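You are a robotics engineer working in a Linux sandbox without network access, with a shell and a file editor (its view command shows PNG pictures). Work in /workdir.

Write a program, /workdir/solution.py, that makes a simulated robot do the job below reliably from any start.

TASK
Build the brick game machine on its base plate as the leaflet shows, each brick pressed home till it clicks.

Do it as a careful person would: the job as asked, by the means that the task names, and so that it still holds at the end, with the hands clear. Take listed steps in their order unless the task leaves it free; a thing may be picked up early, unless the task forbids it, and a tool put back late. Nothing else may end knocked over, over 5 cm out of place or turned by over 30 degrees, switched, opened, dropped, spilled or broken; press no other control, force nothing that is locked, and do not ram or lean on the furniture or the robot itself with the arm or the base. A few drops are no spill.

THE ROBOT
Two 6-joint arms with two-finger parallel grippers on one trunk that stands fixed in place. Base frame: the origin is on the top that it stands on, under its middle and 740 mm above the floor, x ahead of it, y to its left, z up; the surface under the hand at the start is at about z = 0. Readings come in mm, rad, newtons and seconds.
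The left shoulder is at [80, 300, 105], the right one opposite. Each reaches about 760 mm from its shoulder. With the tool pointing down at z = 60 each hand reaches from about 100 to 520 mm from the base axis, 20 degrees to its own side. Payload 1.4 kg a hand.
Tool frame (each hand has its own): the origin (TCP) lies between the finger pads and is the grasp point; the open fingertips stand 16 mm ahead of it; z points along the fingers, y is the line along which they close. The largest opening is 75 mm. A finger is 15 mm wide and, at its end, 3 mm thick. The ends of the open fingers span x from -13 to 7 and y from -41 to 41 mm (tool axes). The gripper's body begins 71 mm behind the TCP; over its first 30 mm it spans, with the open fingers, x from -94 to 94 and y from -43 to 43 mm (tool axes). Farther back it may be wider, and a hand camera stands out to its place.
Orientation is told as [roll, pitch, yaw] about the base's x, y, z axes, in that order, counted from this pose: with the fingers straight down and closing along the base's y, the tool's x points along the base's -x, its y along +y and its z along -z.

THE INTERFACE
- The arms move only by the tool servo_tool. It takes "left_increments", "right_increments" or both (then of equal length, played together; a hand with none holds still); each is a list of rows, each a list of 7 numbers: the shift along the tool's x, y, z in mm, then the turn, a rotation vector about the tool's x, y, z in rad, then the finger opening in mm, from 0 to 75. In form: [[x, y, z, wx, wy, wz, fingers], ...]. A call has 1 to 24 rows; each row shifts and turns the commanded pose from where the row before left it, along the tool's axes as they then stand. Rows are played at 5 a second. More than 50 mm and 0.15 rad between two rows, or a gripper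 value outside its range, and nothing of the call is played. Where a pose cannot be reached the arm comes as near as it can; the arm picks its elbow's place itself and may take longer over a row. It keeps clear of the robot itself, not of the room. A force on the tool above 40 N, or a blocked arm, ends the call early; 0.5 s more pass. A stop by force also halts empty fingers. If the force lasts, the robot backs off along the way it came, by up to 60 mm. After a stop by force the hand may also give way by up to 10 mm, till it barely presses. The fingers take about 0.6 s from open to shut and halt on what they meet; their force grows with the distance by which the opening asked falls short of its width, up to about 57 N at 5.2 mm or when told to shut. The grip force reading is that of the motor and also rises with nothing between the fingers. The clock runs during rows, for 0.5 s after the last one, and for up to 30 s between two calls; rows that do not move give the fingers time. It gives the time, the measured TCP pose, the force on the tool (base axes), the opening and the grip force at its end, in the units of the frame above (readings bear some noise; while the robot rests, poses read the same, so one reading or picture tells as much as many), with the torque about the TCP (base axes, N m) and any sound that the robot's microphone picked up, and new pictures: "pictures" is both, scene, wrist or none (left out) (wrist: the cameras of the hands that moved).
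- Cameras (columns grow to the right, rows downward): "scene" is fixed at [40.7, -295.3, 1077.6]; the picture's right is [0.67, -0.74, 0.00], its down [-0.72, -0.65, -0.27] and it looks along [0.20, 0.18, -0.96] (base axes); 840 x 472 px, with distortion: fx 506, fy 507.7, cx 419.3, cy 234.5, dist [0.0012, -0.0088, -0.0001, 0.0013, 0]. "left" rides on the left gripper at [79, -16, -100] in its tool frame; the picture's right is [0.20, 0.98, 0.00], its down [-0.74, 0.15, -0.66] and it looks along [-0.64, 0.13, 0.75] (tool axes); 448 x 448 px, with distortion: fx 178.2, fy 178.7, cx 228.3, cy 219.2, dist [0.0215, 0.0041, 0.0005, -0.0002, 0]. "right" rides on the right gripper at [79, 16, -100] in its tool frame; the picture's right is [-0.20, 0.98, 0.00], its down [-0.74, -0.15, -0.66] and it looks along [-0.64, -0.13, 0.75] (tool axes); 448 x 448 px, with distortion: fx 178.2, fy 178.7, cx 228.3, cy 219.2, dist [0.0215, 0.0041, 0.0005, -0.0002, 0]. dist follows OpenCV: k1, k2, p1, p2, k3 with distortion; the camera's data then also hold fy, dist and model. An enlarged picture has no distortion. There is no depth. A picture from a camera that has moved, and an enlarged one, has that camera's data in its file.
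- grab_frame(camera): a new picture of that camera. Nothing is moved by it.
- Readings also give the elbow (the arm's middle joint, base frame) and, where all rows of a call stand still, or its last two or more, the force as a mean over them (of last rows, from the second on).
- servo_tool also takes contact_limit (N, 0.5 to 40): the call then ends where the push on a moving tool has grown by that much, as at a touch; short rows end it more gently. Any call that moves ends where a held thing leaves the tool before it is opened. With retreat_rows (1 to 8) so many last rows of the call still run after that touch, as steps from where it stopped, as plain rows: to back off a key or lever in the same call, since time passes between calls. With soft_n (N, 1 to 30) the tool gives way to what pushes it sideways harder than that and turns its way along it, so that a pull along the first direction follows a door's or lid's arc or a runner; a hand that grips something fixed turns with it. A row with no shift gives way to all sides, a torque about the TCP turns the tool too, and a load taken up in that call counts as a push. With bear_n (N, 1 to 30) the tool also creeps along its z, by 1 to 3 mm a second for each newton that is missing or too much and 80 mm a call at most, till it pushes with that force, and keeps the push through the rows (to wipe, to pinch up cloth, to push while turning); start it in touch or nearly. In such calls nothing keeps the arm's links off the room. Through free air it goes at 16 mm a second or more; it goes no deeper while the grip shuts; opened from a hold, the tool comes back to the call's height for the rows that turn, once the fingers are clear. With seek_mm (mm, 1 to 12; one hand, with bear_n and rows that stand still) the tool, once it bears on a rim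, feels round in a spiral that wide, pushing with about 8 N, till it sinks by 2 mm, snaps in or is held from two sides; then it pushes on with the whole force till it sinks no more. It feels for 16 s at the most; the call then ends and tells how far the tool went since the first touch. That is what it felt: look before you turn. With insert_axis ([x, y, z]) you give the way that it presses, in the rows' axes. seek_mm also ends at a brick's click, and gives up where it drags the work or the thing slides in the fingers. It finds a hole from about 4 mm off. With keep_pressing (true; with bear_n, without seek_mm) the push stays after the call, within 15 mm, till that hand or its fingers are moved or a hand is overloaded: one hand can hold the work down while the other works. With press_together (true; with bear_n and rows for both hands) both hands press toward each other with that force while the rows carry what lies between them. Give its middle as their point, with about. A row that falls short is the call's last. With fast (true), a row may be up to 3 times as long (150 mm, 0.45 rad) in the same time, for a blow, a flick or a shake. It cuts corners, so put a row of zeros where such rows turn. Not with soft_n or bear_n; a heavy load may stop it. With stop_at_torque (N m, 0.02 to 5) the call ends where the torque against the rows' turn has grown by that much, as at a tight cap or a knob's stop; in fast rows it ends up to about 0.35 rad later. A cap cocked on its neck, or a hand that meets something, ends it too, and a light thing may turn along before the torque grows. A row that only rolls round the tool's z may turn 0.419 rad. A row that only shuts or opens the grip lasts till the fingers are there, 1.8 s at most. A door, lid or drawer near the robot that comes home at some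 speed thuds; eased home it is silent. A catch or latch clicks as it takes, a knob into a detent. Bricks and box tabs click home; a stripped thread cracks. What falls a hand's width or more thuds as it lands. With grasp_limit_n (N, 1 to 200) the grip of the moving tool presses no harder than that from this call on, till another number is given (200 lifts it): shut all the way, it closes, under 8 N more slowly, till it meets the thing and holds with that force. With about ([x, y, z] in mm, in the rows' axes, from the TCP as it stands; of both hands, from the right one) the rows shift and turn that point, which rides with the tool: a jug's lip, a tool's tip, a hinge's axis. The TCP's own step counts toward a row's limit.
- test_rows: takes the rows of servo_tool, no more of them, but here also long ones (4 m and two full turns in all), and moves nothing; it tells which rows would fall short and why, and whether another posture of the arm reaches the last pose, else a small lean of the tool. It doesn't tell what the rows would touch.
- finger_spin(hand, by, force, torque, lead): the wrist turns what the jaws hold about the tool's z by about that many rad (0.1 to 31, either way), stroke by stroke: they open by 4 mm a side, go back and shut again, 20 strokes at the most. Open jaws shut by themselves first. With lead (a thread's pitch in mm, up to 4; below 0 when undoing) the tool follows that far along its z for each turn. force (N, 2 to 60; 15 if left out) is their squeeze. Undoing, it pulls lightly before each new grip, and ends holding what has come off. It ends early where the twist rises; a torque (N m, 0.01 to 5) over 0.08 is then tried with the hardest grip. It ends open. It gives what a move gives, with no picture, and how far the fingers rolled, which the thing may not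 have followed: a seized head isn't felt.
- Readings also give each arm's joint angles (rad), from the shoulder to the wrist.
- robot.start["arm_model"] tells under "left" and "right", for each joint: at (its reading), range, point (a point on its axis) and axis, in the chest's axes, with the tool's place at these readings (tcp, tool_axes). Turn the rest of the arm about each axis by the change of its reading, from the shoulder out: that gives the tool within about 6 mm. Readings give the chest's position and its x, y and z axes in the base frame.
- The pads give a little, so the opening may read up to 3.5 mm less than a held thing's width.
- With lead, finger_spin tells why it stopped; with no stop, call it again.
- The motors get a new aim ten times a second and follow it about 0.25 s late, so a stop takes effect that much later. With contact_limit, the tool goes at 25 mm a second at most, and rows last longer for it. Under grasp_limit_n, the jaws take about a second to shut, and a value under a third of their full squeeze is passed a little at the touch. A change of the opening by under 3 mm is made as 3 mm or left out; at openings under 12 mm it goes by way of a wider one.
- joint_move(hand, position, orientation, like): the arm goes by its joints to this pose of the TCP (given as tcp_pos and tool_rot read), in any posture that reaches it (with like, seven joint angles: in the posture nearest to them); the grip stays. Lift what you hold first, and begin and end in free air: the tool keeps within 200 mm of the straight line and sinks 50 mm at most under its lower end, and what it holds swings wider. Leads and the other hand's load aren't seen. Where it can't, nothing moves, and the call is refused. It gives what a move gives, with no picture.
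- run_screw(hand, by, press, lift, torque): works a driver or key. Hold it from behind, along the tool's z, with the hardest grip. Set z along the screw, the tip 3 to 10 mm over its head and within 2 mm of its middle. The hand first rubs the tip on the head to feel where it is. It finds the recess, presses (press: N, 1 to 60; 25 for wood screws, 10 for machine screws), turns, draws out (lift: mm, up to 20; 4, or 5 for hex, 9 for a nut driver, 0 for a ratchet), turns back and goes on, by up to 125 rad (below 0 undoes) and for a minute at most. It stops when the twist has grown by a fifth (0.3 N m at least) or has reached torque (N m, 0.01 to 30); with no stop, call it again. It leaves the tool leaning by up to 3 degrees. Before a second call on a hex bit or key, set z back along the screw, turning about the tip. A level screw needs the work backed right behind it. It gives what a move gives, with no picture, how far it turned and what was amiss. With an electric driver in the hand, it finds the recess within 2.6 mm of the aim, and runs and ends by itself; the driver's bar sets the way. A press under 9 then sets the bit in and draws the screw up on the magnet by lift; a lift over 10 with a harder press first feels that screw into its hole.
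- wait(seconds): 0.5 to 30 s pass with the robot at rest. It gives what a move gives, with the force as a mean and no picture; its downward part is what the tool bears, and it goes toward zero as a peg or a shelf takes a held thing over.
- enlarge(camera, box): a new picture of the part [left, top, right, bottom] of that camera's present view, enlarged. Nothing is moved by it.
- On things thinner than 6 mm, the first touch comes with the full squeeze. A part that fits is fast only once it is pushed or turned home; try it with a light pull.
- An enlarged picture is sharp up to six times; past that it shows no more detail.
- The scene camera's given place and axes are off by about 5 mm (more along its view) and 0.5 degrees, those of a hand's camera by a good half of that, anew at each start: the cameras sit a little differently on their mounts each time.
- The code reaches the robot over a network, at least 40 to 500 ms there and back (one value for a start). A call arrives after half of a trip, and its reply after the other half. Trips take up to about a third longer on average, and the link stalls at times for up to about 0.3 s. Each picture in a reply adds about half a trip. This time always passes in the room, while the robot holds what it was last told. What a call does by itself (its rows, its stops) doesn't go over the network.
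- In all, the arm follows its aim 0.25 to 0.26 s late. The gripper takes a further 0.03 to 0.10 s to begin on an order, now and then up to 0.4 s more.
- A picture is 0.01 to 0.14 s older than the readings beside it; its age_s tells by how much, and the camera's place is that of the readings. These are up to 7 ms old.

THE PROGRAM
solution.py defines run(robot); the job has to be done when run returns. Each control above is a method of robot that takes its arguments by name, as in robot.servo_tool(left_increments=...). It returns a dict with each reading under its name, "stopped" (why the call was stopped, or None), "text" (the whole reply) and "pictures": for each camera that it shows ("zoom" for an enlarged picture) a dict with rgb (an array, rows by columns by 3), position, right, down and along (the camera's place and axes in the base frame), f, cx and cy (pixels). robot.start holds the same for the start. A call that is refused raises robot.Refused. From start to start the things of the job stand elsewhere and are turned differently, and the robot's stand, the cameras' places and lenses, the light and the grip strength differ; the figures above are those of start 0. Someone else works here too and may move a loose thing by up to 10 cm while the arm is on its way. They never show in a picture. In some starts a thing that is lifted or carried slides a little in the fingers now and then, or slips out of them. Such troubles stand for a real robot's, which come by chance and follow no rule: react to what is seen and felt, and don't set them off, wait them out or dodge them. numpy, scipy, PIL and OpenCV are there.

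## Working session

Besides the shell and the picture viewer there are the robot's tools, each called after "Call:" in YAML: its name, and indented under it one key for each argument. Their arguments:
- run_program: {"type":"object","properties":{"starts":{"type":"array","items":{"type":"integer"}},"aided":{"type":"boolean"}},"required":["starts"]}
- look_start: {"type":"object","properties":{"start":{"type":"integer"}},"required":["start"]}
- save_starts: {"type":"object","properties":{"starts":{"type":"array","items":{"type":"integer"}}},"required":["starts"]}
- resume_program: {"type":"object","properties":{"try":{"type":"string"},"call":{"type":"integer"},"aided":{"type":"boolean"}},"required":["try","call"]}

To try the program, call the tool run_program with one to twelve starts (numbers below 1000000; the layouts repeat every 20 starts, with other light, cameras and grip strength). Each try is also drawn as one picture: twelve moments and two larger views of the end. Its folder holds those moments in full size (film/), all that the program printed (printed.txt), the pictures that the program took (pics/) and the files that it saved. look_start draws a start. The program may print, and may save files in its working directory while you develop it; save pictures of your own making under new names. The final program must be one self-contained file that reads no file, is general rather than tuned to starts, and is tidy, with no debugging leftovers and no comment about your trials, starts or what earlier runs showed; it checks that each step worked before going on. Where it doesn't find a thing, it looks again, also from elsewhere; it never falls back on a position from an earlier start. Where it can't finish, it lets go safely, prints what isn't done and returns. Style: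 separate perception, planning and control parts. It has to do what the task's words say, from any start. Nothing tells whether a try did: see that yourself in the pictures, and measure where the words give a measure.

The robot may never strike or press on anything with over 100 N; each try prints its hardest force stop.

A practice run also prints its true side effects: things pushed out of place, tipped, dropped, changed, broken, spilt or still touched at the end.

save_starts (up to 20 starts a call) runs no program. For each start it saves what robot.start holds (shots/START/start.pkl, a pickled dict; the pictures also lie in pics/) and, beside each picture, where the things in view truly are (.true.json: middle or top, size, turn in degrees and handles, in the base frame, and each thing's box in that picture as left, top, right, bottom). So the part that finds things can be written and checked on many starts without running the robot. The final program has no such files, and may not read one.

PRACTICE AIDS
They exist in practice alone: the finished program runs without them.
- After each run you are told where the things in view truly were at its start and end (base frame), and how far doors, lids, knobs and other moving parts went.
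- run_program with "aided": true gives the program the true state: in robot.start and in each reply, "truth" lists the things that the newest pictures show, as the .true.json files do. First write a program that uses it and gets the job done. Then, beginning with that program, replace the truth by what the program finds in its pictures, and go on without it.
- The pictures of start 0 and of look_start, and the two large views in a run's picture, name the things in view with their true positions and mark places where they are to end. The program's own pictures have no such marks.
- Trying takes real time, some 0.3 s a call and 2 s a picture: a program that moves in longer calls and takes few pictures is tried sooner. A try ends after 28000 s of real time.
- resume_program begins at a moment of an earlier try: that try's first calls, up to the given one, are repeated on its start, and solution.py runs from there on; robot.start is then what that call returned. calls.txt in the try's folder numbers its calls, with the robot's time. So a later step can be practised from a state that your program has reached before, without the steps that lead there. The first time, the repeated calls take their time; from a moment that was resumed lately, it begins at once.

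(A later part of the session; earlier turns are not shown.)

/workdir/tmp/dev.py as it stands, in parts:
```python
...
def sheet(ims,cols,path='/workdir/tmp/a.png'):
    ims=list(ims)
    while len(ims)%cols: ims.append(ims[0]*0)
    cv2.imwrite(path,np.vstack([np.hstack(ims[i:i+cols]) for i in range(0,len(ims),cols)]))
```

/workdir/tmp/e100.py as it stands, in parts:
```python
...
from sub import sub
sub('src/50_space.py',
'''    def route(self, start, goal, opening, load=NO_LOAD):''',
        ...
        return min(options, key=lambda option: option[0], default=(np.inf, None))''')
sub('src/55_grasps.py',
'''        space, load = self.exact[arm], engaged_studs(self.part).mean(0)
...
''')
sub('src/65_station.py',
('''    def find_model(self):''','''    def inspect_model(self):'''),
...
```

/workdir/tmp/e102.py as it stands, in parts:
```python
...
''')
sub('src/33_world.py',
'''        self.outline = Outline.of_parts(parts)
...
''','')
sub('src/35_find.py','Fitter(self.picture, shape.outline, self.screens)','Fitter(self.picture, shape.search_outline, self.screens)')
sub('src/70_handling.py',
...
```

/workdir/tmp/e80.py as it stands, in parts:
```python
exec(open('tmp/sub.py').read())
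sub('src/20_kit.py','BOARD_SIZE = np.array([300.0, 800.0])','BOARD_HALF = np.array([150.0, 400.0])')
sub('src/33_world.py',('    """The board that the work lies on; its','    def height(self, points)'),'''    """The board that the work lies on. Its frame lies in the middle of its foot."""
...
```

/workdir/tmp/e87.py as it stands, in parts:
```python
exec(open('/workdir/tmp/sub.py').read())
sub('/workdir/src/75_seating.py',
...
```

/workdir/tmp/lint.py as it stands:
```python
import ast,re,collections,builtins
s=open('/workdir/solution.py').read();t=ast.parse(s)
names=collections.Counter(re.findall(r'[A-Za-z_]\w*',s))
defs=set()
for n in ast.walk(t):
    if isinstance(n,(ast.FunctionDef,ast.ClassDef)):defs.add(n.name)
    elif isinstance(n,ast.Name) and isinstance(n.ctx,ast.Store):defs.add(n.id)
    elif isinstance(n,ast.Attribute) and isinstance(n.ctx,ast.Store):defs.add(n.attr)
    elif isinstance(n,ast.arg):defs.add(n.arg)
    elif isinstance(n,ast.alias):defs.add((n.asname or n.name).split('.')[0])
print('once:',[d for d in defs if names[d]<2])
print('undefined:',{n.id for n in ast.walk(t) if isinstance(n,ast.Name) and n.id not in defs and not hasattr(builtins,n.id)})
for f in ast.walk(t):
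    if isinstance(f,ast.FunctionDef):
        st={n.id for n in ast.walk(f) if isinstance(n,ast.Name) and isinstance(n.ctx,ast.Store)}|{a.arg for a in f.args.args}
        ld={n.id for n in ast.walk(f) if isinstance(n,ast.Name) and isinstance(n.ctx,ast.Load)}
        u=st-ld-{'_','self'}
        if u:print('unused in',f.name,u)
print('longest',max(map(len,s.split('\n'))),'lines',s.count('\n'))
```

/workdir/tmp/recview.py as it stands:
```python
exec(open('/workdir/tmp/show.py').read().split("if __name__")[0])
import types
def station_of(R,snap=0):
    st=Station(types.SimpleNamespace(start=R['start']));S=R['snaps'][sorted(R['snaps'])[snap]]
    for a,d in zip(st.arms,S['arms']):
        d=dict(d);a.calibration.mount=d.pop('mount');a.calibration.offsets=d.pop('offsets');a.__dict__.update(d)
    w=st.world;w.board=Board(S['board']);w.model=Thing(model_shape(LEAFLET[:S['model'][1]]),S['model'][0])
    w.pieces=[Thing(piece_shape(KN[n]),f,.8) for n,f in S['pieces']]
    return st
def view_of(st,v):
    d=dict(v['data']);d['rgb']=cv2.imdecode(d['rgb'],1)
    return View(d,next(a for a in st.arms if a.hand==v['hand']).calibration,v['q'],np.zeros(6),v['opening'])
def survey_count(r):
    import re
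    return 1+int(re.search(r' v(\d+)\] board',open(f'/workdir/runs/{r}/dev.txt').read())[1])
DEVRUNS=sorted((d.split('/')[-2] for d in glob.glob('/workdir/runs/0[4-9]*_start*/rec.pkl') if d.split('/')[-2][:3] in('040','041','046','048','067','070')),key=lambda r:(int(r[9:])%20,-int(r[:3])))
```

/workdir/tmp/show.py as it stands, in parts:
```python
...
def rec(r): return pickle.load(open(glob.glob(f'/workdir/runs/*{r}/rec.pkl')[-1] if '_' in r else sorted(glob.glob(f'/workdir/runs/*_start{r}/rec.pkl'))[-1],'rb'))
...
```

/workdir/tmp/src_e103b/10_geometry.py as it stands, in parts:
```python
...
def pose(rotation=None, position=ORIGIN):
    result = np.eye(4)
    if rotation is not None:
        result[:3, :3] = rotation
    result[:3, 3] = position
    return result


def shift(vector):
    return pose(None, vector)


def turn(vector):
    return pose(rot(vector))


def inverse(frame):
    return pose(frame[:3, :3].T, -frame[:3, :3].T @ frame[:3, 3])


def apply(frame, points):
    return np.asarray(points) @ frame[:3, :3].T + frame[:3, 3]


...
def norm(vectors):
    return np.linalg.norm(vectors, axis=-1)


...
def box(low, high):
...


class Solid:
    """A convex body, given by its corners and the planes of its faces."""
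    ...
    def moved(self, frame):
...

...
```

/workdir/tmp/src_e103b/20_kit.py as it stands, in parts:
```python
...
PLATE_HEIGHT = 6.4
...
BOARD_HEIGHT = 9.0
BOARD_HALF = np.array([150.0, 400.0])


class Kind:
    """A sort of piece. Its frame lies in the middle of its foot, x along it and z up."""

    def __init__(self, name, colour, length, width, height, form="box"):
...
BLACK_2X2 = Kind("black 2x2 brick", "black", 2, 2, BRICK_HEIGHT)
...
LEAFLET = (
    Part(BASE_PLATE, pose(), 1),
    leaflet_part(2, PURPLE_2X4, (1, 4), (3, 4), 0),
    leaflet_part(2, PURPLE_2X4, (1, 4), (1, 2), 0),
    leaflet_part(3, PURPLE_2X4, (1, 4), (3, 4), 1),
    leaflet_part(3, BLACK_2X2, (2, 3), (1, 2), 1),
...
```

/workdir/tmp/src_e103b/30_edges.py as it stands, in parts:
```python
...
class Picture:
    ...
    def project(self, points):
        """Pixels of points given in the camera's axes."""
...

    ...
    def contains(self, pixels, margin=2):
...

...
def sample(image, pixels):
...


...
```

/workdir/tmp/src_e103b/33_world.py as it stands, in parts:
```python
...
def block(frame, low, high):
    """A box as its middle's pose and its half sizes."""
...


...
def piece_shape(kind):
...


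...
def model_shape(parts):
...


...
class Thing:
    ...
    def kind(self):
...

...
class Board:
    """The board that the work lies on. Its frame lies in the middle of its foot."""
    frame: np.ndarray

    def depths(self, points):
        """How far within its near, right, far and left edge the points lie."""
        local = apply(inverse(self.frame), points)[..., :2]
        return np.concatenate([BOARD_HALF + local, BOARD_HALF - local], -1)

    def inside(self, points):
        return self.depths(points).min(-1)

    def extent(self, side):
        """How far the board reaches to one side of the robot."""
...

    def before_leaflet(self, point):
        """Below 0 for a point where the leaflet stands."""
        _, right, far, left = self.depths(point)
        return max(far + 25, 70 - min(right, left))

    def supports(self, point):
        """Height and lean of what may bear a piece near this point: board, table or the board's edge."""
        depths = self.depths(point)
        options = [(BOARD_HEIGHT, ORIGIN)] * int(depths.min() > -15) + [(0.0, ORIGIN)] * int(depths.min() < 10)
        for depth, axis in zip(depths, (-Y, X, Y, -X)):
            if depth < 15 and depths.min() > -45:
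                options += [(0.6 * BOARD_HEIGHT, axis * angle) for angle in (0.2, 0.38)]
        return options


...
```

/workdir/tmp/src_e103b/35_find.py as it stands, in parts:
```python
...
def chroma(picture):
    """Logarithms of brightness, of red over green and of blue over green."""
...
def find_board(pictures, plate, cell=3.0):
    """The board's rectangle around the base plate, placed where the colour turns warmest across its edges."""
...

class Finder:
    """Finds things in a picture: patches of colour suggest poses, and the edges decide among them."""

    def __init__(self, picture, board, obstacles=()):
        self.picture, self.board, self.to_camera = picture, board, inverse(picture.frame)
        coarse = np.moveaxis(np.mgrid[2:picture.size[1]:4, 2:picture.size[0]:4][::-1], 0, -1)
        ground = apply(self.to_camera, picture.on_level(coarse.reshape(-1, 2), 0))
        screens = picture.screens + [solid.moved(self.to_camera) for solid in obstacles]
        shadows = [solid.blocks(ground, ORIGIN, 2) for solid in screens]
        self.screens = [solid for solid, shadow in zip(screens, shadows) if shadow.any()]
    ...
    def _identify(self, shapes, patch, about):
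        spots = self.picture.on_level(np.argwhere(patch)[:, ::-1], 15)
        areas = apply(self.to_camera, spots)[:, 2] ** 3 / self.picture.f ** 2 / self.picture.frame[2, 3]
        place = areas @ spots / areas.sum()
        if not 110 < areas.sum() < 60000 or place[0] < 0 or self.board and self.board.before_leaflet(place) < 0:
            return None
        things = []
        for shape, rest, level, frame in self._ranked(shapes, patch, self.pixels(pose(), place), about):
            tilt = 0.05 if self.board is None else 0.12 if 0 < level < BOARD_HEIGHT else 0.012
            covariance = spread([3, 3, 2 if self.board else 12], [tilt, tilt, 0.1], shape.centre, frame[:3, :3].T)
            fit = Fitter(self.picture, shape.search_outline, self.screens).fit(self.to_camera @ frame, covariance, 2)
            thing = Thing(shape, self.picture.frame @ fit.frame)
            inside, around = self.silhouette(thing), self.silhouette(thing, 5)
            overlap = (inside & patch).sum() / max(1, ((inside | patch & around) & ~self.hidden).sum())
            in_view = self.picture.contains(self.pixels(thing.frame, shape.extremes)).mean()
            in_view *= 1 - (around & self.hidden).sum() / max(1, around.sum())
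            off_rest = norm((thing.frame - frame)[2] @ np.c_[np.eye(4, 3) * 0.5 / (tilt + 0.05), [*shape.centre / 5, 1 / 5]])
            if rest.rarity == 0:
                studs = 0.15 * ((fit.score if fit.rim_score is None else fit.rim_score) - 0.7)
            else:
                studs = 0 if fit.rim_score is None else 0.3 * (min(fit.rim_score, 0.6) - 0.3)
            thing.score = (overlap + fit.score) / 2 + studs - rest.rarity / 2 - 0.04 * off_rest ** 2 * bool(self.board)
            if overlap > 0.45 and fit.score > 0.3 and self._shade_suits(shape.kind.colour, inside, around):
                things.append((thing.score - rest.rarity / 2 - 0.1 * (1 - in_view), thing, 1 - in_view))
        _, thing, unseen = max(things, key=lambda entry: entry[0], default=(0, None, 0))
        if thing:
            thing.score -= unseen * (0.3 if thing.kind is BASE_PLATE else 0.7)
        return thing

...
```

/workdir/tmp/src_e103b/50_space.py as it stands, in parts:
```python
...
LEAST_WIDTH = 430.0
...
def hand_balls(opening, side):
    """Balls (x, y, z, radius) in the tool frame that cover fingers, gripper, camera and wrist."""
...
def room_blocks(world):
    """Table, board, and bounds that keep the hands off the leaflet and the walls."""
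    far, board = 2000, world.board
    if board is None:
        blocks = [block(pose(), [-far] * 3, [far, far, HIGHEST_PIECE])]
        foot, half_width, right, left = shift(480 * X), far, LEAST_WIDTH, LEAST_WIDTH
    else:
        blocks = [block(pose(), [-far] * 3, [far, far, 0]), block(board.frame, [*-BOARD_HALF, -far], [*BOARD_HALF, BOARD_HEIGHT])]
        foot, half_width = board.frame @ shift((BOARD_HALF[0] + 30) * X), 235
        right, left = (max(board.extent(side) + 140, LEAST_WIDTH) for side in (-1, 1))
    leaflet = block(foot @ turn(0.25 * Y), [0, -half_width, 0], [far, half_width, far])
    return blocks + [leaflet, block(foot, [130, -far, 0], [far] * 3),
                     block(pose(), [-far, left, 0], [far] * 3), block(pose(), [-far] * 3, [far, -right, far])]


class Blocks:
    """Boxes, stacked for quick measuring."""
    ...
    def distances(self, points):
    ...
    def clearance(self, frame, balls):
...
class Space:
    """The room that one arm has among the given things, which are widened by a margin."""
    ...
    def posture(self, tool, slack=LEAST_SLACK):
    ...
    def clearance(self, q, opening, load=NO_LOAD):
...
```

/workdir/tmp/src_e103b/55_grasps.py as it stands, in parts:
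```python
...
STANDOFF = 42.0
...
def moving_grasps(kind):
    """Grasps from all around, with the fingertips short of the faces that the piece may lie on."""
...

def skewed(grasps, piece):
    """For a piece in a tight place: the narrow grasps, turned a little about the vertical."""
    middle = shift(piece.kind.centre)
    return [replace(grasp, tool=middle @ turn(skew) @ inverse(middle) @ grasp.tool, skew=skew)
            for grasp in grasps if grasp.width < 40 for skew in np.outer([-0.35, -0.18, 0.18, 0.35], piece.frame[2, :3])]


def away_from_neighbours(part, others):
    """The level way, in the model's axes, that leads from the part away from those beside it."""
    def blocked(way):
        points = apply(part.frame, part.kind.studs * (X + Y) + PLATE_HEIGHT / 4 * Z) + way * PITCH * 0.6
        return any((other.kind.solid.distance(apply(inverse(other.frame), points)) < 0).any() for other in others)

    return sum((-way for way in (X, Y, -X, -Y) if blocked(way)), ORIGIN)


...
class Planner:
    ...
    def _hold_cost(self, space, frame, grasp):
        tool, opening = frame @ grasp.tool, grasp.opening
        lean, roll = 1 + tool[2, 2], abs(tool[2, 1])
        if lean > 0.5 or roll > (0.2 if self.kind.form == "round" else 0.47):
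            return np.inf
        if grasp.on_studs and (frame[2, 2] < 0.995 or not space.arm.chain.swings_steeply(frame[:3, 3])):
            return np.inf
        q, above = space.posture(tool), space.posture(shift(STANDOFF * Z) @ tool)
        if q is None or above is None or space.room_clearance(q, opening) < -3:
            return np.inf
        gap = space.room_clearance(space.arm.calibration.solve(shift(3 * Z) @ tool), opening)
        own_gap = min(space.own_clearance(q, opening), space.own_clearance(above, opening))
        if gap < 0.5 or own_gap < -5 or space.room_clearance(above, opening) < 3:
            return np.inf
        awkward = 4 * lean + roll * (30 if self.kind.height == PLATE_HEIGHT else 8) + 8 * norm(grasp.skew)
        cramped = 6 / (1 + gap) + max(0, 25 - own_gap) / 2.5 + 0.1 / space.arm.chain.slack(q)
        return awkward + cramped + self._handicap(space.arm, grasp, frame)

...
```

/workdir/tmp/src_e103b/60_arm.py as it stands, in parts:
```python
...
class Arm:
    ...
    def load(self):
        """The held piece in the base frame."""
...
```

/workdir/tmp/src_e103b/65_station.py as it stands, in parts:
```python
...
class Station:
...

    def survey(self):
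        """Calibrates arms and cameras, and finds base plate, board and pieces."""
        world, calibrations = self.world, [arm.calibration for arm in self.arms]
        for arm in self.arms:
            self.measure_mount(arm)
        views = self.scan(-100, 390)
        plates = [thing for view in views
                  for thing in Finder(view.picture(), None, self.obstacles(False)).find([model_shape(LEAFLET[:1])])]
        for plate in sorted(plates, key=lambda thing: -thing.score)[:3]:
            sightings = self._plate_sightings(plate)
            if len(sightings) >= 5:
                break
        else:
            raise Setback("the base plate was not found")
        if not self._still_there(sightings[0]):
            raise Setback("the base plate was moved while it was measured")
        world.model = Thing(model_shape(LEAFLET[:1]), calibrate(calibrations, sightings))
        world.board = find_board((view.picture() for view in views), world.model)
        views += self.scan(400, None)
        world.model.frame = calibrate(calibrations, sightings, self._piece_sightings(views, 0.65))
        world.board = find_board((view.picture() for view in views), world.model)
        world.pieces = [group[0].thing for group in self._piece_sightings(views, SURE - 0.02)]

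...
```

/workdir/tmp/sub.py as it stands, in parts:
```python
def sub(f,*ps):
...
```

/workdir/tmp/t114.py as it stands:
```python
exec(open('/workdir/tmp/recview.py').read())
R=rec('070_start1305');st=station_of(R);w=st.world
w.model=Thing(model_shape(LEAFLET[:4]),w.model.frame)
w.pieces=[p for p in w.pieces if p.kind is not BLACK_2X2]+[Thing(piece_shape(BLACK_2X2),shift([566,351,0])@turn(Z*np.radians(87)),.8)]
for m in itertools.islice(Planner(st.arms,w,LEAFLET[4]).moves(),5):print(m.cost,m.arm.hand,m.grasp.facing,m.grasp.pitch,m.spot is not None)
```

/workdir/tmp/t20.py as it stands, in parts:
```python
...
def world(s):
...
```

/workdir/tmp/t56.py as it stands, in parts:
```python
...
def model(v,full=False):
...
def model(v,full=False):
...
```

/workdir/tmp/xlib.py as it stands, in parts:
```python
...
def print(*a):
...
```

```bash
cd /workdir && cat > tmp/e104.py <<'E'
exec(open('/workdir/tmp/sub.py').read())
sub('src/20_kit.py','''BOARD_HALF = np.array([150.0, 400.0])
''','''BOARD_HALF = np.array([150.0, 400.0])
LEAFLET_GAP = 23.0
LEAFLET_LEAN = 0.55
LEAFLET_HALF_WIDTH = 210.0
LEAFLET_FIGURES = (42, 20), (-122, 34)  # middle and half width of its two views of the finished model
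''')
sub('src/33_world.py','''    """The board that the work lies on. Its frame lies in the middle of its foot."""
    frame: np.ndarray
''','''    """The board that the work lies on, with the leaflet behind it. Its frame lies in the middle of its foot."""
    frame: np.ndarray
    leaflet_aside: float = 0.0

    @property
    def leaflet_foot(self):
        return self.frame @ shift([BOARD_HALF[0] + LEAFLET_GAP, self.leaflet_aside, 0])
''',('    def before_leaflet','    def supports'),'''    def is_backdrop(self, point, eye):
        """Whether what seems to lie at this point is printed on the leaflet or lies beyond the table."""
        half = LEAFLET_HALF_WIDTH + 10
        leaflet = Solid(box([-6, -half, -20], [0, half, 330])).moved(self.leaflet_foot @ turn(LEAFLET_LEAN * Y))
        return self.depths(point)[2] < -160 or leaflet.blocks(point[None], eye, 0)[0]

''')
sub('src/35_find.py','''class Finder:
''','''def find_leaflet(pictures, board, cell=2.0):
    """How far to the left of the board's middle the leaflet stands, going by the dark figures at its bottom."""
    heights, asides = np.mgrid[26:80:cell, -520:520:cell]
    grid = apply(board.leaflet_foot @ turn(LEAFLET_LEAN * Y), np.dstack([0 * asides, asides, heights]))
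    dark, seen = np.zeros((2, *asides.shape))
    for picture in pictures:
        pixels = picture.project(apply(inverse(picture.frame), grid))
        shown, light = picture.contains(pixels), sample(chroma(picture)[0], pixels)
        dark += shown * np.minimum(cv2.morphologyEx(light, cv2.MORPH_BLACKHAT, np.ones((1, int(90 / cell)))), 0.6)
        seen += shown
    across = np.arange(-LEAFLET_HALF_WIDTH, LEAFLET_HALF_WIDTH + 1, cell)
    figures = np.any([np.abs(across - middle) < half for middle, half in LEAFLET_FIGURES], 0)
    match = np.correlate(dark.sum(0) / (seen.sum(0) + 10), figures - figures.mean(), "same")
    return board.leaflet_aside + asides[0, match.argmax()]


class Finder:
''','''        place = areas @ spots / areas.sum()
        if not 110 < areas.sum() < 60000 or place[0] < 0 or self.board and self.board.before_leaflet(place) < 0:
''','''        place, eye = areas @ spots / areas.sum(), self.picture.frame[:3, 3]
        if not 110 < areas.sum() < 60000 or place[0] < 0 or self.board and self.board.is_backdrop(place, eye):
''')
sub('src/50_space.py',('        foot, half_width, right, left = shift','                     block(pose(), [-far, left'),'''        foot, lean, half_width, right, left = shift(480 * X), 0.25, far, LEAST_WIDTH, LEAST_WIDTH
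    else:
        blocks = [block(pose(), [-far] * 3, [far, far, 0]), block(board.frame, [*-BOARD_HALF, -far], [*BOARD_HALF, BOARD_HEIGHT])]
        foot, lean, half_width = board.leaflet_foot @ shift(5 * X), 0.7 * LEAFLET_LEAN, LEAFLET_HALF_WIDTH + 10
        right, left = (max(board.extent(side) + 140, LEAST_WIDTH) for side in (-1, 1))
    leaflet = block(foot @ turn(lean * Y), [0, -half_width, 0], [far, half_width, far])
    return blocks + [leaflet, block(foot, [140, -far, 0], [far] * 3),
''')
sub('src/65_station.py','''        world.board = find_board((view.picture() for view in views), world.model)
''','''        self._place_board(views)
''','''    def survey(self):
        """Calibrates arms and cameras, and finds base plate, board and pieces."""
''','''    def _place_board(self, views):
        board = self.world.board = find_board((view.picture() for view in views), self.world.model)
        board.leaflet_aside = find_leaflet((view.picture() for view in views), board)

    def survey(self):
        """Calibrates arms and cameras, and finds base plate, board, leaflet and pieces."""
''')
E
python3 tmp/e104.py; grep -n "before_leaflet" src/*.py; cat tmp/dev.py | head; cat > tmp/t119.py <<'E'
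exec(open("/workdir/tmp/recview.py").read())
from multiprocessing import Pool
cv2.setNumThreads(1)
runs=[r for r in DEVRUNS if r[:3] in('067','070','048','046')]
def job(r):
    R=rec(r);st=station_of(R);V=[view_of(st,v) for v in R['views'][:survey_count(r)]]
    P=[v.picture() for v in V if v.data['rgb'].shape[0]/v.data['f']>0.9];b=st.world.board
    b.leaflet_aside=find_leaflet(P,b)
    h,y=np.mgrid[120:-20:-2.,300:-300:-2.];G=apply(b.leaflet_foot@turn(LEAFLET_LEAN*Y),np.dstack([0*h,y,h]))
    acc=np.zeros(h.shape+(3,));W=np.zeros(h.shape)
    for p in P:
        c=apply(inverse(p.frame),G);u=p.project(c);w=p.contains(u)&(c[...,2]>0)
        acc+=sample(p.rgb,u)*w[...,None];W+=w
    im=np.ascontiguousarray((acc/np.maximum(W,1)[...,None])[...,::-1]).astype(np.uint8)
    for k in(45,255):cv2.line(im,(k,50),(k,70),(0,255,0),1)
    im[0]=im[:,0]=255
    return im,(int(r[9:])%20,round(b.leaflet_aside),round(b.leaflet_foot[1,3]))
with Pool(2) as p: o=p.map(job,runs)
print([x[1] for x in o]);sheet([x[0] for x in o],4)
E
time OMP_NUM_THREADS=1 OPENBLAS_NUM_THREADS=1 python3 tmp/t119.py; python3 tmp/t114.py
```

```text
import os;os.environ["OMP_NUM_THREADS"]=os.environ["OPENBLAS_NUM_THREADS"]="1"
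import glob,sys,pickle,time
for _f in sorted(glob.glob('/workdir/src/[0-8]*.py')): exec(compile(open(_f).read(),_f,'exec'))
np.set_printoptions(precision=2,suppress=True,linewidth=200)
def draw(pic,items,k=2,im=None):
    if im is None: im=cv2.resize(pic.rgb[...,::-1],None,fx=k,fy=k,interpolation=cv2.INTER_CUBIC)
    for o,T,scr,c in items:
        for u in pic.project(apply(T,o.points[o.visible(T,scr)])):
            cv2.circle(im,tuple(int(x) for x in np.clip(((u+.5)*k-.5)*16,-1e5,1e5)),10,c,-1,cv2.LINE_AA,4)
    return im
[(0, 12, -201), (0, 12, -201), (0, 12, -199), (0, 12, -201), (1, 12, -200), (1, 14, -201), (2, -24, -136), (2, -26, -138), (2, -26, -138), (3, -8, -14), (3, -8, -14), (4, -12, -209), (4, -10, -209), (4, -10, -209), (5, 2, 86), (5, 2, 84), (6, 20, -114), (6, 20, -114), (7, 6, 110), (7, 2, 111), (8, 22, -100), (8, 24, -98), (9, 0, -68), (9, 2, -66), (10, 8, -121), (10, 8, -124), (10, 8, -124), (11, 20, -108), (11, 22, -108), (11, 18, -112), (12, -108, -208), (12, -108, -208), (13, 22, 41), (13, 20, 42), (14, 52, -168), (14, 54, -165), (15, -6, 6), (15, -4, 8), (15, -4, 11), (16, 30, -36), (16, 36, -33), (17, 18, -195), (17, 18, -192), (18, 14, -13), (18, 12, -15), (19, 28, 10), (19, 28, 8), (19, 26, 11)]
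real	0m15.191s
user	0m19.557s
sys	0m5.692s
```

View /workdir/tmp/a.png

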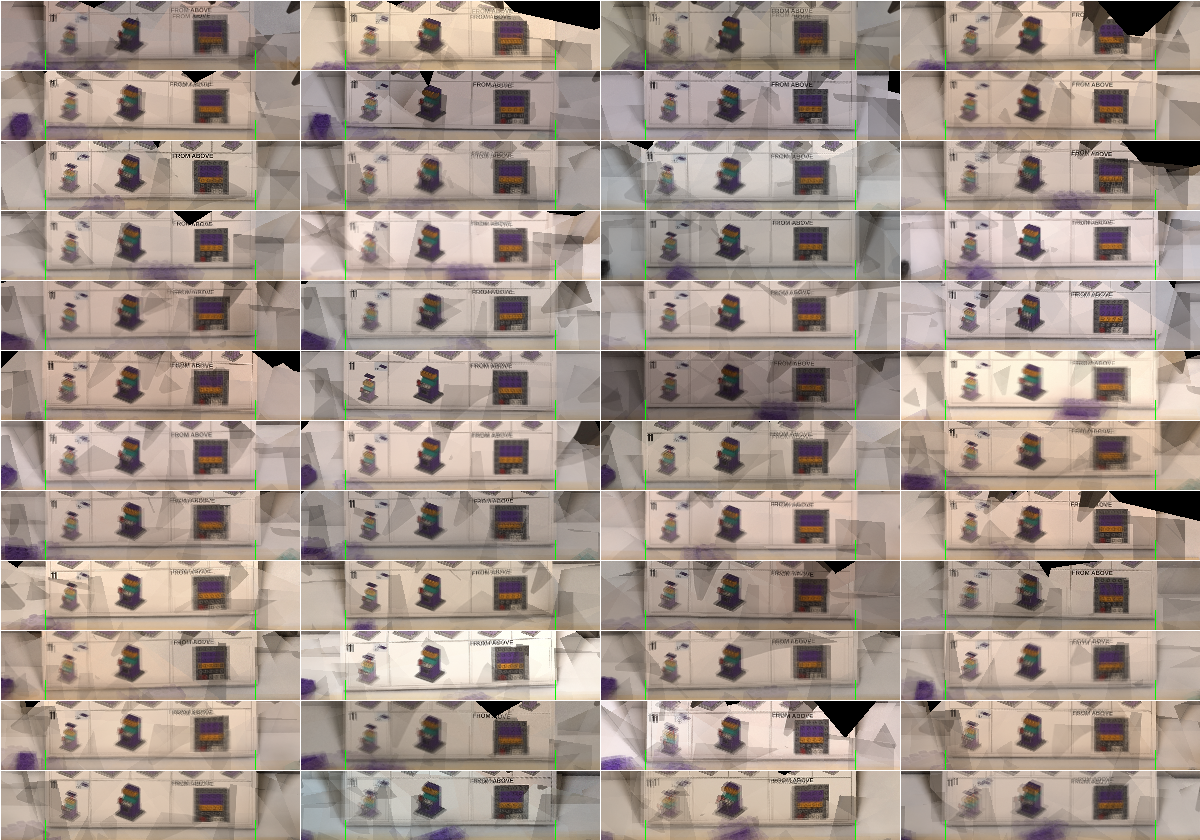

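```bash
cd /workdir && python3 tmp/t115.py | grep -v unreach; grep -n "FINGER_SECTIONS =" -A3 src/*.py
```

```text
[336.  84.   0.] [150. 400.] 0.0
3 -1.05 [ 0.86 -0.05 -0.5 ] [-19, -28, 2, 80, 216, 754]
3 -0.87 [ 0.76 -0.04 -0.64] [6, -3, -7, 70, 216, 753]
3 -0.7 [ 0.64 -0.03 -0.77] [6, 22, -9, 50, 217, 751]
3 -0.52 [ 0.5  -0.03 -0.87] [6, 45, -9, 31, 217, 751]
3 -0.35 [ 0.34 -0.02 -0.94] [6, 67, -10, 14, 218, 750]
src/15_arm_model.py:14:FINGER_SECTIONS = [(TIP, -5.5, 2.4), (-7.0, -23.3, 6.8), (-42.0, -58.0, 23.0), (-52.0, -95.0, 28.0)]
src/15_arm_model.py-15-
src/15_arm_model.py-16-
src/15_arm_model.py-17-class Chain:
```

```bash
cd /workdir && cat > tmp/t115.py <<'E'
exec(open('/workdir/tmp/recview.py').read())
R=rec('070_start1305');st=station_of(R);w=st.world
w.model=Thing(model_shape(LEAFLET[:4]),w.model.frame)
p=Thing(piece_shape(BLACK_2X2),shift([566,351,0])@turn(Z*np.radians(87)),.8)
arm=[a for a in st.arms if a.hand=='left'][0]
sp=Space(arm,st.arms,w,[],2.0)
rb=room_blocks(w)
G=moving_grasps(BLACK_2X2)
for g in G+skewed(G,p):
    tool=p.frame@g.tool
    if 1+tool[2,2]>0.5: continue
    q=sp.posture(tool);ab=sp.posture(shift(STANDOFF*Z)@tool)
    if q is None or ab is None: continue
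    hb=hand_balls(round(g.opening),1);d=Blocks([rb[2]]).distances(apply(tool,hb[:,:3]))-hb[:,3]
    c=[round(Blocks([b]).clearance(tool,hb)) for b in rb[:4]]
    if min(c)>-12:print(g.facing,round(g.pitch,2),round(g.skew[2],2),c,hb[d.argmin()],apply(inverse(w.board.leaflet_foot)@tool,hb[d.argmin(),:3]))
E
python3 tmp/t115.py; cat src/70_handling.py
```

```text
3 -0.87 0 [6, -3, -7, 70] [-95.  -50.5 -52.    3.4] [ 66.7  215.92 127.46]
3 -0.7 0 [6, 22, -9, 50] [-95.  -50.5 -52.    3.4] [ 86.33 214.89 123.33]
3 -0.52 0 [6, 45, -9, 31] [-95.  -50.5 -52.    3.4] [104.99 213.92 115.64]
3 -0.35 0 [6, 67, -10, 14] [-95.  -50.5 -52.    3.4] [122.12 213.02 104.61]
3 -0.87 -0.35 [6, -3, 5, 52] [-58.  -49.5 -42.    2.9] [ 34.15 222.93  92.69]
3 -0.87 -0.18 [6, -3, -4, 60] [-95.  -52.5 -52.    3.4] [ 56.94 213.06 127.46]
3 -0.87 0.18 [6, -3, -9, 66] [-54.4 -52.5 -52.    3.4] [ 50.06 213.18  96.36]
3 -0.7 0.18 [6, 22, -10, 46] [-34.1 -52.5 -52.    3.4] [ 49.17 213.06  84.19]
3 -0.52 0.18 [6, 45, -11, 28] [-13.8 -52.5 -52.    3.4] [ 44.23 212.43  75.04]
3 -0.35 0.18 [6, 65, -10, 11] [-13.8 -52.5 -52.    3.4] [ 55.3  213.85  76.84]


# =============================================================================
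# Control: taking a piece and setting it down
# =============================================================================

def confirm_piece(station, arm, piece):
    """Measures the piece from above. If it is not as planned for, the surroundings are looked at anew."""
    view = arm.look(piece.extremes, 28)
    found = [thing for thing in pieces_in(view, station.world.board, station.obstacles(), [piece.kind])
             if thing.score > 0.6 and norm(thing.centre - piece.centre) < 40]
    seen = min(found, key=lambda thing: norm(thing.centre - piece.centre), default=None)
    if seen is None or seen.kind is piece.kind and easily_mistaken(seen, piece, view.camera[:3, 3]):
        kept = refit(view.picture(), piece, spread(5, 0.06, piece.shape.centre), [station.world.model])
        faint = seen is None and piece.kind.colour in ("black", "white") and piece.frame[2, 2] > 0.9
        seen = kept if kept.score > (FAIR_FIT + 0.04 if faint else GOOD_FIT + 0.08) else seen
    if seen and seen.kind is piece.kind:
        frame = nearest_equal(piece.kind, seen.frame, piece.frame)
        if norm(seen.centre - piece.centre) < 18 and norm(twist_between(piece.frame, frame)[3:]) < 0.2:
            piece.frame = frame
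            return
    station.world.pieces.remove(piece)
    if seen:
        station.world.renew([seen])
    else:
        station.look_around(piece.centre, piece.kind)
    raise Setback(f"the {piece.kind.name} does not lie as it was seen before")


def close_in(arm, piece, grasp, model):
    """Brings the open fingers around the piece. For a shallow grasp they feel their way down at the end."""
    tool, tips = piece.frame @ grasp.tool, shift(TIP * Z)
    upward = unit(Z - tool[2, 1] * tool[:3, 1])
    above = shift(upward * (piece.extremes[:, 2].max() - tip_corners(tool)[:, 2].min() + 3)) @ tool
    shallow = grasp.on_studs or piece.kind.height == PLATE_HEIGHT
    hover = 4.5 * (shallow and arm.chain.swings_steeply(piece.centre))
    arm.fingers = grasp.opening
    arm.slide(above)
    arm.align(tips, above @ tips, tolerances(1.5 if grasp.on_studs else 2.5, 4, 0.03, 0.03))
    if not grasp.on_studs:
        arm.slide(shift((2 + hover) * Z) @ tool)
    tolerance = tolerances(0.7, 2, 0.02, 0.02) if grasp.on_studs else tolerances(1.2, 2, 0.02, 0.03)
    for leniency in (1.3, 1.3, 1.6, 2, 3):
        seen = refit_loose(arm.look(piece.extremes).picture(), piece, model)
        if seen.score < FAIR_FIT:
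            raise Setback(f"the {piece.kind.name} was lost from sight")
        piece.frame = seen.frame
        if within_tolerance(arm.misalignment(tips, piece.frame @ grasp.tool @ tips, tolerance, hover)[0], leniency):
            break
        arm.align(tips, piece.frame @ grasp.tool @ tips, tolerance, hover, 5)
    else:
        raise Setback(f"the fingers did not come into line with the {piece.kind.name}")
    if hover:
        arm.swing(TIP * Z, apply(piece.frame @ grasp.tool, TIP * Z)[2] - 3.5)
        arm.relax()
    elif shallow:
        arm.align(tips, shift(-1.5 * Z) @ piece.frame @ grasp.tool @ tips, tolerances(2, 0.8, 0.04, 0.05), tries=3)


def squared(held, grasp):
    """The held piece's pose, turned and slid so that the gripped faces lie flat on the pads."""
    frame = shift(PADS) @ turn(np.cross(held.frame[:3, :3] @ grasp.across, Y)) @ shift(-PADS) @ held.frame
    return shift(-Y * apply(frame, held.kind.centre)[1]) @ frame


def measure_hold(arm, picture, in_front=()):
    """Measures how the piece sits in the fingers, and tells whether the picture shows that."""
    if not arm.has_load:
        raise Setback(f"the {arm.held.kind.name} is not in the fingers")
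    flat = not arm.grasp.on_studs and arm.opening < arm.grasp.width + 1
    frame = squared(arm.held, arm.grasp) if flat else arm.held.frame
    piece, axes, pads = Thing(arm.held.shape, arm.tool @ frame), frame[:3, :3].T, apply(inverse(frame), PADS)
    seen = refit(picture, piece, spread([1, 0.5, 0.7], [0.01, 0.03, 0.02], pads, axes), in_front)
    if seen.score < max(arm.held.score - 0.08, GOOD_FIT):
        turns = np.maximum([0.04, 0.2, 0.06], 0.4 * norm(arm.grasp.skew))
        seen = max(seen, refit(picture, piece, spread([4, 1, 4], turns, pads, axes), in_front), key=lambda thing: thing.score)
    if seen.score >= FAIR_FIT:
        arm.held = Thing(seen.shape, inverse(arm.tool) @ seen.frame, min(seen.score, 0.8))
    return seen.score >= FAIR_FIT


def pick_up(station, move):
    arm, piece, grasp, space = move.arm, move.piece, move.grasp, station.space(move.arm)
    above = arm.posture(shift(STANDOFF * Z) @ piece.frame @ grasp.tool)
    roomy = space.room_clearance(above, FULL_OPENING) > 12 and space.own_clearance(above, FULL_OPENING) > 25
    station.travel(arm, above, FULL_OPENING if roomy else grasp.opening)
    confirm_piece(station, arm, piece)
    close_in(arm, piece, grasp, station.world.model)
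    arm.grip(0)
    if not -3 < arm.opening - grasp.width < 1 + 22 * norm(grasp.skew):
        raise Setback(f"the fingers closed to {arm.opening:.0f} mm on the {piece.kind.name}")
    station.world.pieces.remove(piece)
    arm.held, arm.grasp = Thing(piece.shape, inverse(arm.tool) @ piece.frame, 0.8), grasp
    if arm.opening < grasp.width + 1:
        arm.held.frame = squared(arm.held, grasp)
    arm.rise(STANDOFF)
    if not measure_hold(arm, arm.look(arm.load.extremes).picture()):
        raise Setback(f"the {piece.kind.name} sits askew in the fingers")


def set_down(station, arm, spots):
    """Lays the held piece on the first of the spots that the arm can serve, and looks how it came to lie."""
    shape, opening = arm.held.shape, min(arm.opening + 12, FULL_OPENING)
    tool = station.space(arm).release_pose(arm.held, opening, spots)
    if tool is None:
        raise Setback(f"there is no place to set the {shape.kind.name} down")
    station.travel(arm, arm.posture(shift(30 * Z) @ tool))
    arm.slide(shift(3 * Z) @ tool)
    arm.swing(arm.held.centre, apply(tool, arm.held.centre)[2] - 1.5)
    arm.relax()
    piece, arm.held = Thing(shape, arm.tool @ arm.held.frame), None
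    station.world.pieces.append(piece)
    arm.grip(opening)
    arm.rise(STANDOFF)
    arm.grip(FULL_OPENING)
    found = pieces_in(arm.look(piece.extremes, 28), station.world.board, station.obstacles(), [shape.kind])
    found = [thing for thing in found if thing.score > 0.6 and thing.kind is shape.kind and thing.coincides(piece, 30)]
    station.world.pieces.remove(piece)
    station.world.renew(found)
    if not found:
        station.look_around(piece.centre, shape.kind)
```

```bash
cd /workdir && cat > tmp/e105.py <<'E'
exec(open('/workdir/tmp/sub.py').read())
sub('src/55_grasps.py',('def skewed(','def away_from_neighbours'),'''def skewed(grasps, piece):
    """For a piece in a tight place: the narrow grasps, turned a little about the vertical or leaning to one side."""
    def skews(grasp):
        return np.r_[np.outer([-0.35, -0.18, 0.18, 0.35], up), np.outer([-0.2, 0.2], np.cross(up, grasp.across))]

    middle, up = shift(piece.kind.centre), piece.frame[2, :3]
    return [replace(grasp, tool=middle @ turn(skew) @ inverse(middle) @ grasp.tool, skew=skew)
            for grasp in grasps if grasp.width < 40 for skew in skews(grasp)]


''','''        awkward = 4 * lean + roll * (30 if self.kind.height == PLATE_HEIGHT else 8) + 8 * norm(grasp.skew)
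''','''        skew = norm(frame[:3, :3] @ grasp.skew * [30, 30, 8])
        awkward = 4 * lean + roll * (30 if self.kind.height == PLATE_HEIGHT else 8) + skew
''')
E
python3 tmp/e105.py; sed -i 's/m.spot is not None)/m.grasp.skew,m.spot is not None)/' tmp/t114.py; time python3 tmp/t114.py;  (time timeout 560 python3 tmp/t118.py tmp/sv_new.pkl) 2>&1 | tail -4; python3 - <<'E'
import pickle,numpy as np
A,B=(pickle.load(open(f'/workdir/tmp/sv_{n}.pkl','rb')) for n in('old','new'))
for r in A:
    for t,a,b in(('gone',A[r],B[r]),('new',B[r],A[r])):
        for n,p,s in a:
            if not any(n==m and np.linalg.norm(p-q)<15 for m,q,_ in b):print(r,t,n,p,s)
print(len(A))
E
grep -n "^SURE" src/*.py
```

```text
18.0281063333596 left 3 -0.3490658503988659 [ 0.   0.2 -0. ] True
18.4250019709046 left 3 -0.5235987755982988 [ 0.   0.2 -0. ] True
19.20814515979711 left 3 -0.6981317007977318 [ 0.   0.2 -0. ] True
20.48863227422268 left 3 -0.8726646259971648 [ 0.   0.2 -0. ] True
25.5980825943822 left 3 -0.3490658503988659 [ 0.   0.2 -0. ] True

real	8m14.813s
user	16m0.522s
sys	0m1.806s
067_start1100 new black 2x2 brick [196. 232.  14.] 0.43
067_start1200 new black 2x2 brick [217. 227.  16.] 0.51
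070_start1301 gone white 1x2 plate [380. 465.   6.] 0.46
070_start1301 gone black 2x2 brick [386. 536.  17.] 0.45
070_start1303 new white 1x2 plate [ 279. -233.    5.] 0.44
070_start1305 gone black 2x2 brick [ 380. -455.   18.] 0.41
070_start1306 new white 1x2 plate [174.  15.  10.] 0.55
070_start1306 new white 1x2 plate [175. -21.  10.] 0.53
067_start1111 gone black 2x2 brick [393. 528.  16.] 0.5
070_start1312 gone white 1x2 plate [378. 433.   5.] 0.41
070_start1312 gone white 1x2 plate [372. 381.   6.] 0.4
067_start1213 gone white 1x2 plate [178. 202.  11.] 0.4
067_start1213 new white 1x2 plate [183. 170.  10.] 0.41
24
src/37_track.py:7:SURE = 0.7
real	0m18.147s
user	0m17.984s
sys	0m0.039s
```

```bash
cd /workdir && cat src/[0-8]*.py > solution.py && python3 tmp/lint.py; cp solution.py tmp/final_073.py; cp -r src tmp/src_e105; diff tmp/final_071.py solution.py | head -150
```

```text
once: []
undefined: {'trouble'}
longest 131 lines 2835
264a265,268
> LEAFLET_GAP = 23.0
> LEAFLET_LEAN = 0.55
> LEAFLET_HALF_WIDTH = 210.0
> LEAFLET_FIGURES = (42, 20), (-122, 34)  # middle and half width of its two views of the finished model
770c774
<     """The board that the work lies on. Its frame lies in the middle of its foot."""
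---
>     """The board that the work lies on, with the leaflet behind it. Its frame lies in the middle of its foot."""
771a776,780
>     leaflet_aside: float = 0.0
> 
>     @property
>     def leaflet_foot(self):
>         return self.frame @ shift([BOARD_HALF[0] + LEAFLET_GAP, self.leaflet_aside, 0])
788,791c797,801
<     def before_leaflet(self, point):
<         """Below 0 for a point where the leaflet stands."""
<         _, right, far, left = self.depths(point)
<         return max(far + 25, 70 - min(right, left))
---
>     def is_backdrop(self, point, eye):
>         """Whether what seems to lie at this point is printed on the leaflet or lies beyond the table."""
>         half = LEAFLET_HALF_WIDTH + 10
>         leaflet = Solid(box([-6, -half, -20], [0, half, 330])).moved(self.leaflet_foot @ turn(LEAFLET_LEAN * Y))
>         return self.depths(point)[2] < -160 or leaflet.blocks(point[None], eye, 0)[0]
891a902,917
> def find_leaflet(pictures, board, cell=2.0):
>     """How far to the left of the board's middle the leaflet stands, going by the dark figures at its bottom."""
>     heights, asides = np.mgrid[26:80:cell, -520:520:cell]
>     grid = apply(board.leaflet_foot @ turn(LEAFLET_LEAN * Y), np.dstack([0 * asides, asides, heights]))
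>     dark, seen = np.zeros((2, *asides.shape))
>     for picture in pictures:
>         pixels = picture.project(apply(inverse(picture.frame), grid))
>         shown, light = picture.contains(pixels), sample(chroma(picture)[0], pixels)
>         dark += shown * np.minimum(cv2.morphologyEx(light, cv2.MORPH_BLACKHAT, np.ones((1, int(90 / cell)))), 0.6)
>         seen += shown
>     across = np.arange(-LEAFLET_HALF_WIDTH, LEAFLET_HALF_WIDTH + 1, cell)
>     figures = np.any([np.abs(across - middle) < half for middle, half in LEAFLET_FIGURES], 0)
>     match = np.correlate(dark.sum(0) / (seen.sum(0) + 10), figures - figures.mean(), "same")
>     return board.leaflet_aside + asides[0, match.argmax()]
> 
> 
979,980c1005,1006
<         place = areas @ spots / areas.sum()
<         if not 110 < areas.sum() < 60000 or place[0] < 0 or self.board and self.board.before_leaflet(place) < 0:
---
>         place, eye = areas @ spots / areas.sum(), self.picture.frame[:3, 3]
>         if not 110 < areas.sum() < 60000 or place[0] < 0 or self.board and self.board.is_backdrop(place, eye):
1296c1322
<         foot, half_width, right, left = shift(480 * X), far, LEAST_WIDTH, LEAST_WIDTH
---
>         foot, lean, half_width, right, left = shift(480 * X), 0.25, far, LEAST_WIDTH, LEAST_WIDTH
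1299c1325
<         foot, half_width = board.frame @ shift((BOARD_HALF[0] + 30) * X), 235
---
>         foot, lean, half_width = board.leaflet_foot @ shift(5 * X), 0.7 * LEAFLET_LEAN, LEAFLET_HALF_WIDTH + 10
1301,1302c1327,1328
<     leaflet = block(foot @ turn(0.25 * Y), [0, -half_width, 0], [far, half_width, far])
<     return blocks + [leaflet, block(foot, [130, -far, 0], [far] * 3),
---
>     leaflet = block(foot @ turn(lean * Y), [0, -half_width, 0], [far, half_width, far])
>     return blocks + [leaflet, block(foot, [140, -far, 0], [far] * 3),
1546,1547c1572,1576
<     """For a piece in a tight place: the narrow grasps, turned a little about the vertical."""
<     middle = shift(piece.kind.centre)
---
>     """For a piece in a tight place: the narrow grasps, turned a little about the vertical or leaning to one side."""
>     def skews(grasp):
>         return np.r_[np.outer([-0.35, -0.18, 0.18, 0.35], up), np.outer([-0.2, 0.2], np.cross(up, grasp.across))]
> 
>     middle, up = shift(piece.kind.centre), piece.frame[2, :3]
1549c1578
<             for grasp in grasps if grasp.width < 40 for skew in np.outer([-0.35, -0.18, 0.18, 0.35], piece.frame[2, :3])]
---
>             for grasp in grasps if grasp.width < 40 for skew in skews(grasp)]
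1718c1747,1748
<         awkward = 4 * lean + roll * (30 if self.kind.height == PLATE_HEIGHT else 8) + 8 * norm(grasp.skew)
---
>         skew = norm(frame[:3, :3] @ grasp.skew * [30, 30, 8])
>         awkward = 4 * lean + roll * (30 if self.kind.height == PLATE_HEIGHT else 8) + skew
2159a2190,2193
>     def _place_board(self, views):
>         board = self.world.board = find_board((view.picture() for view in views), self.world.model)
>         board.leaflet_aside = find_leaflet((view.picture() for view in views), board)
> 
2161c2195
<         """Calibrates arms and cameras, and finds base plate, board and pieces."""
---
>         """Calibrates arms and cameras, and finds base plate, board, leaflet and pieces."""
2177c2211
<         world.board = find_board((view.picture() for view in views), world.model)
---
>         self._place_board(views)
2180c2214
<         world.board = find_board((view.picture() for view in views), world.model)
---
>         self._place_board(views)
```

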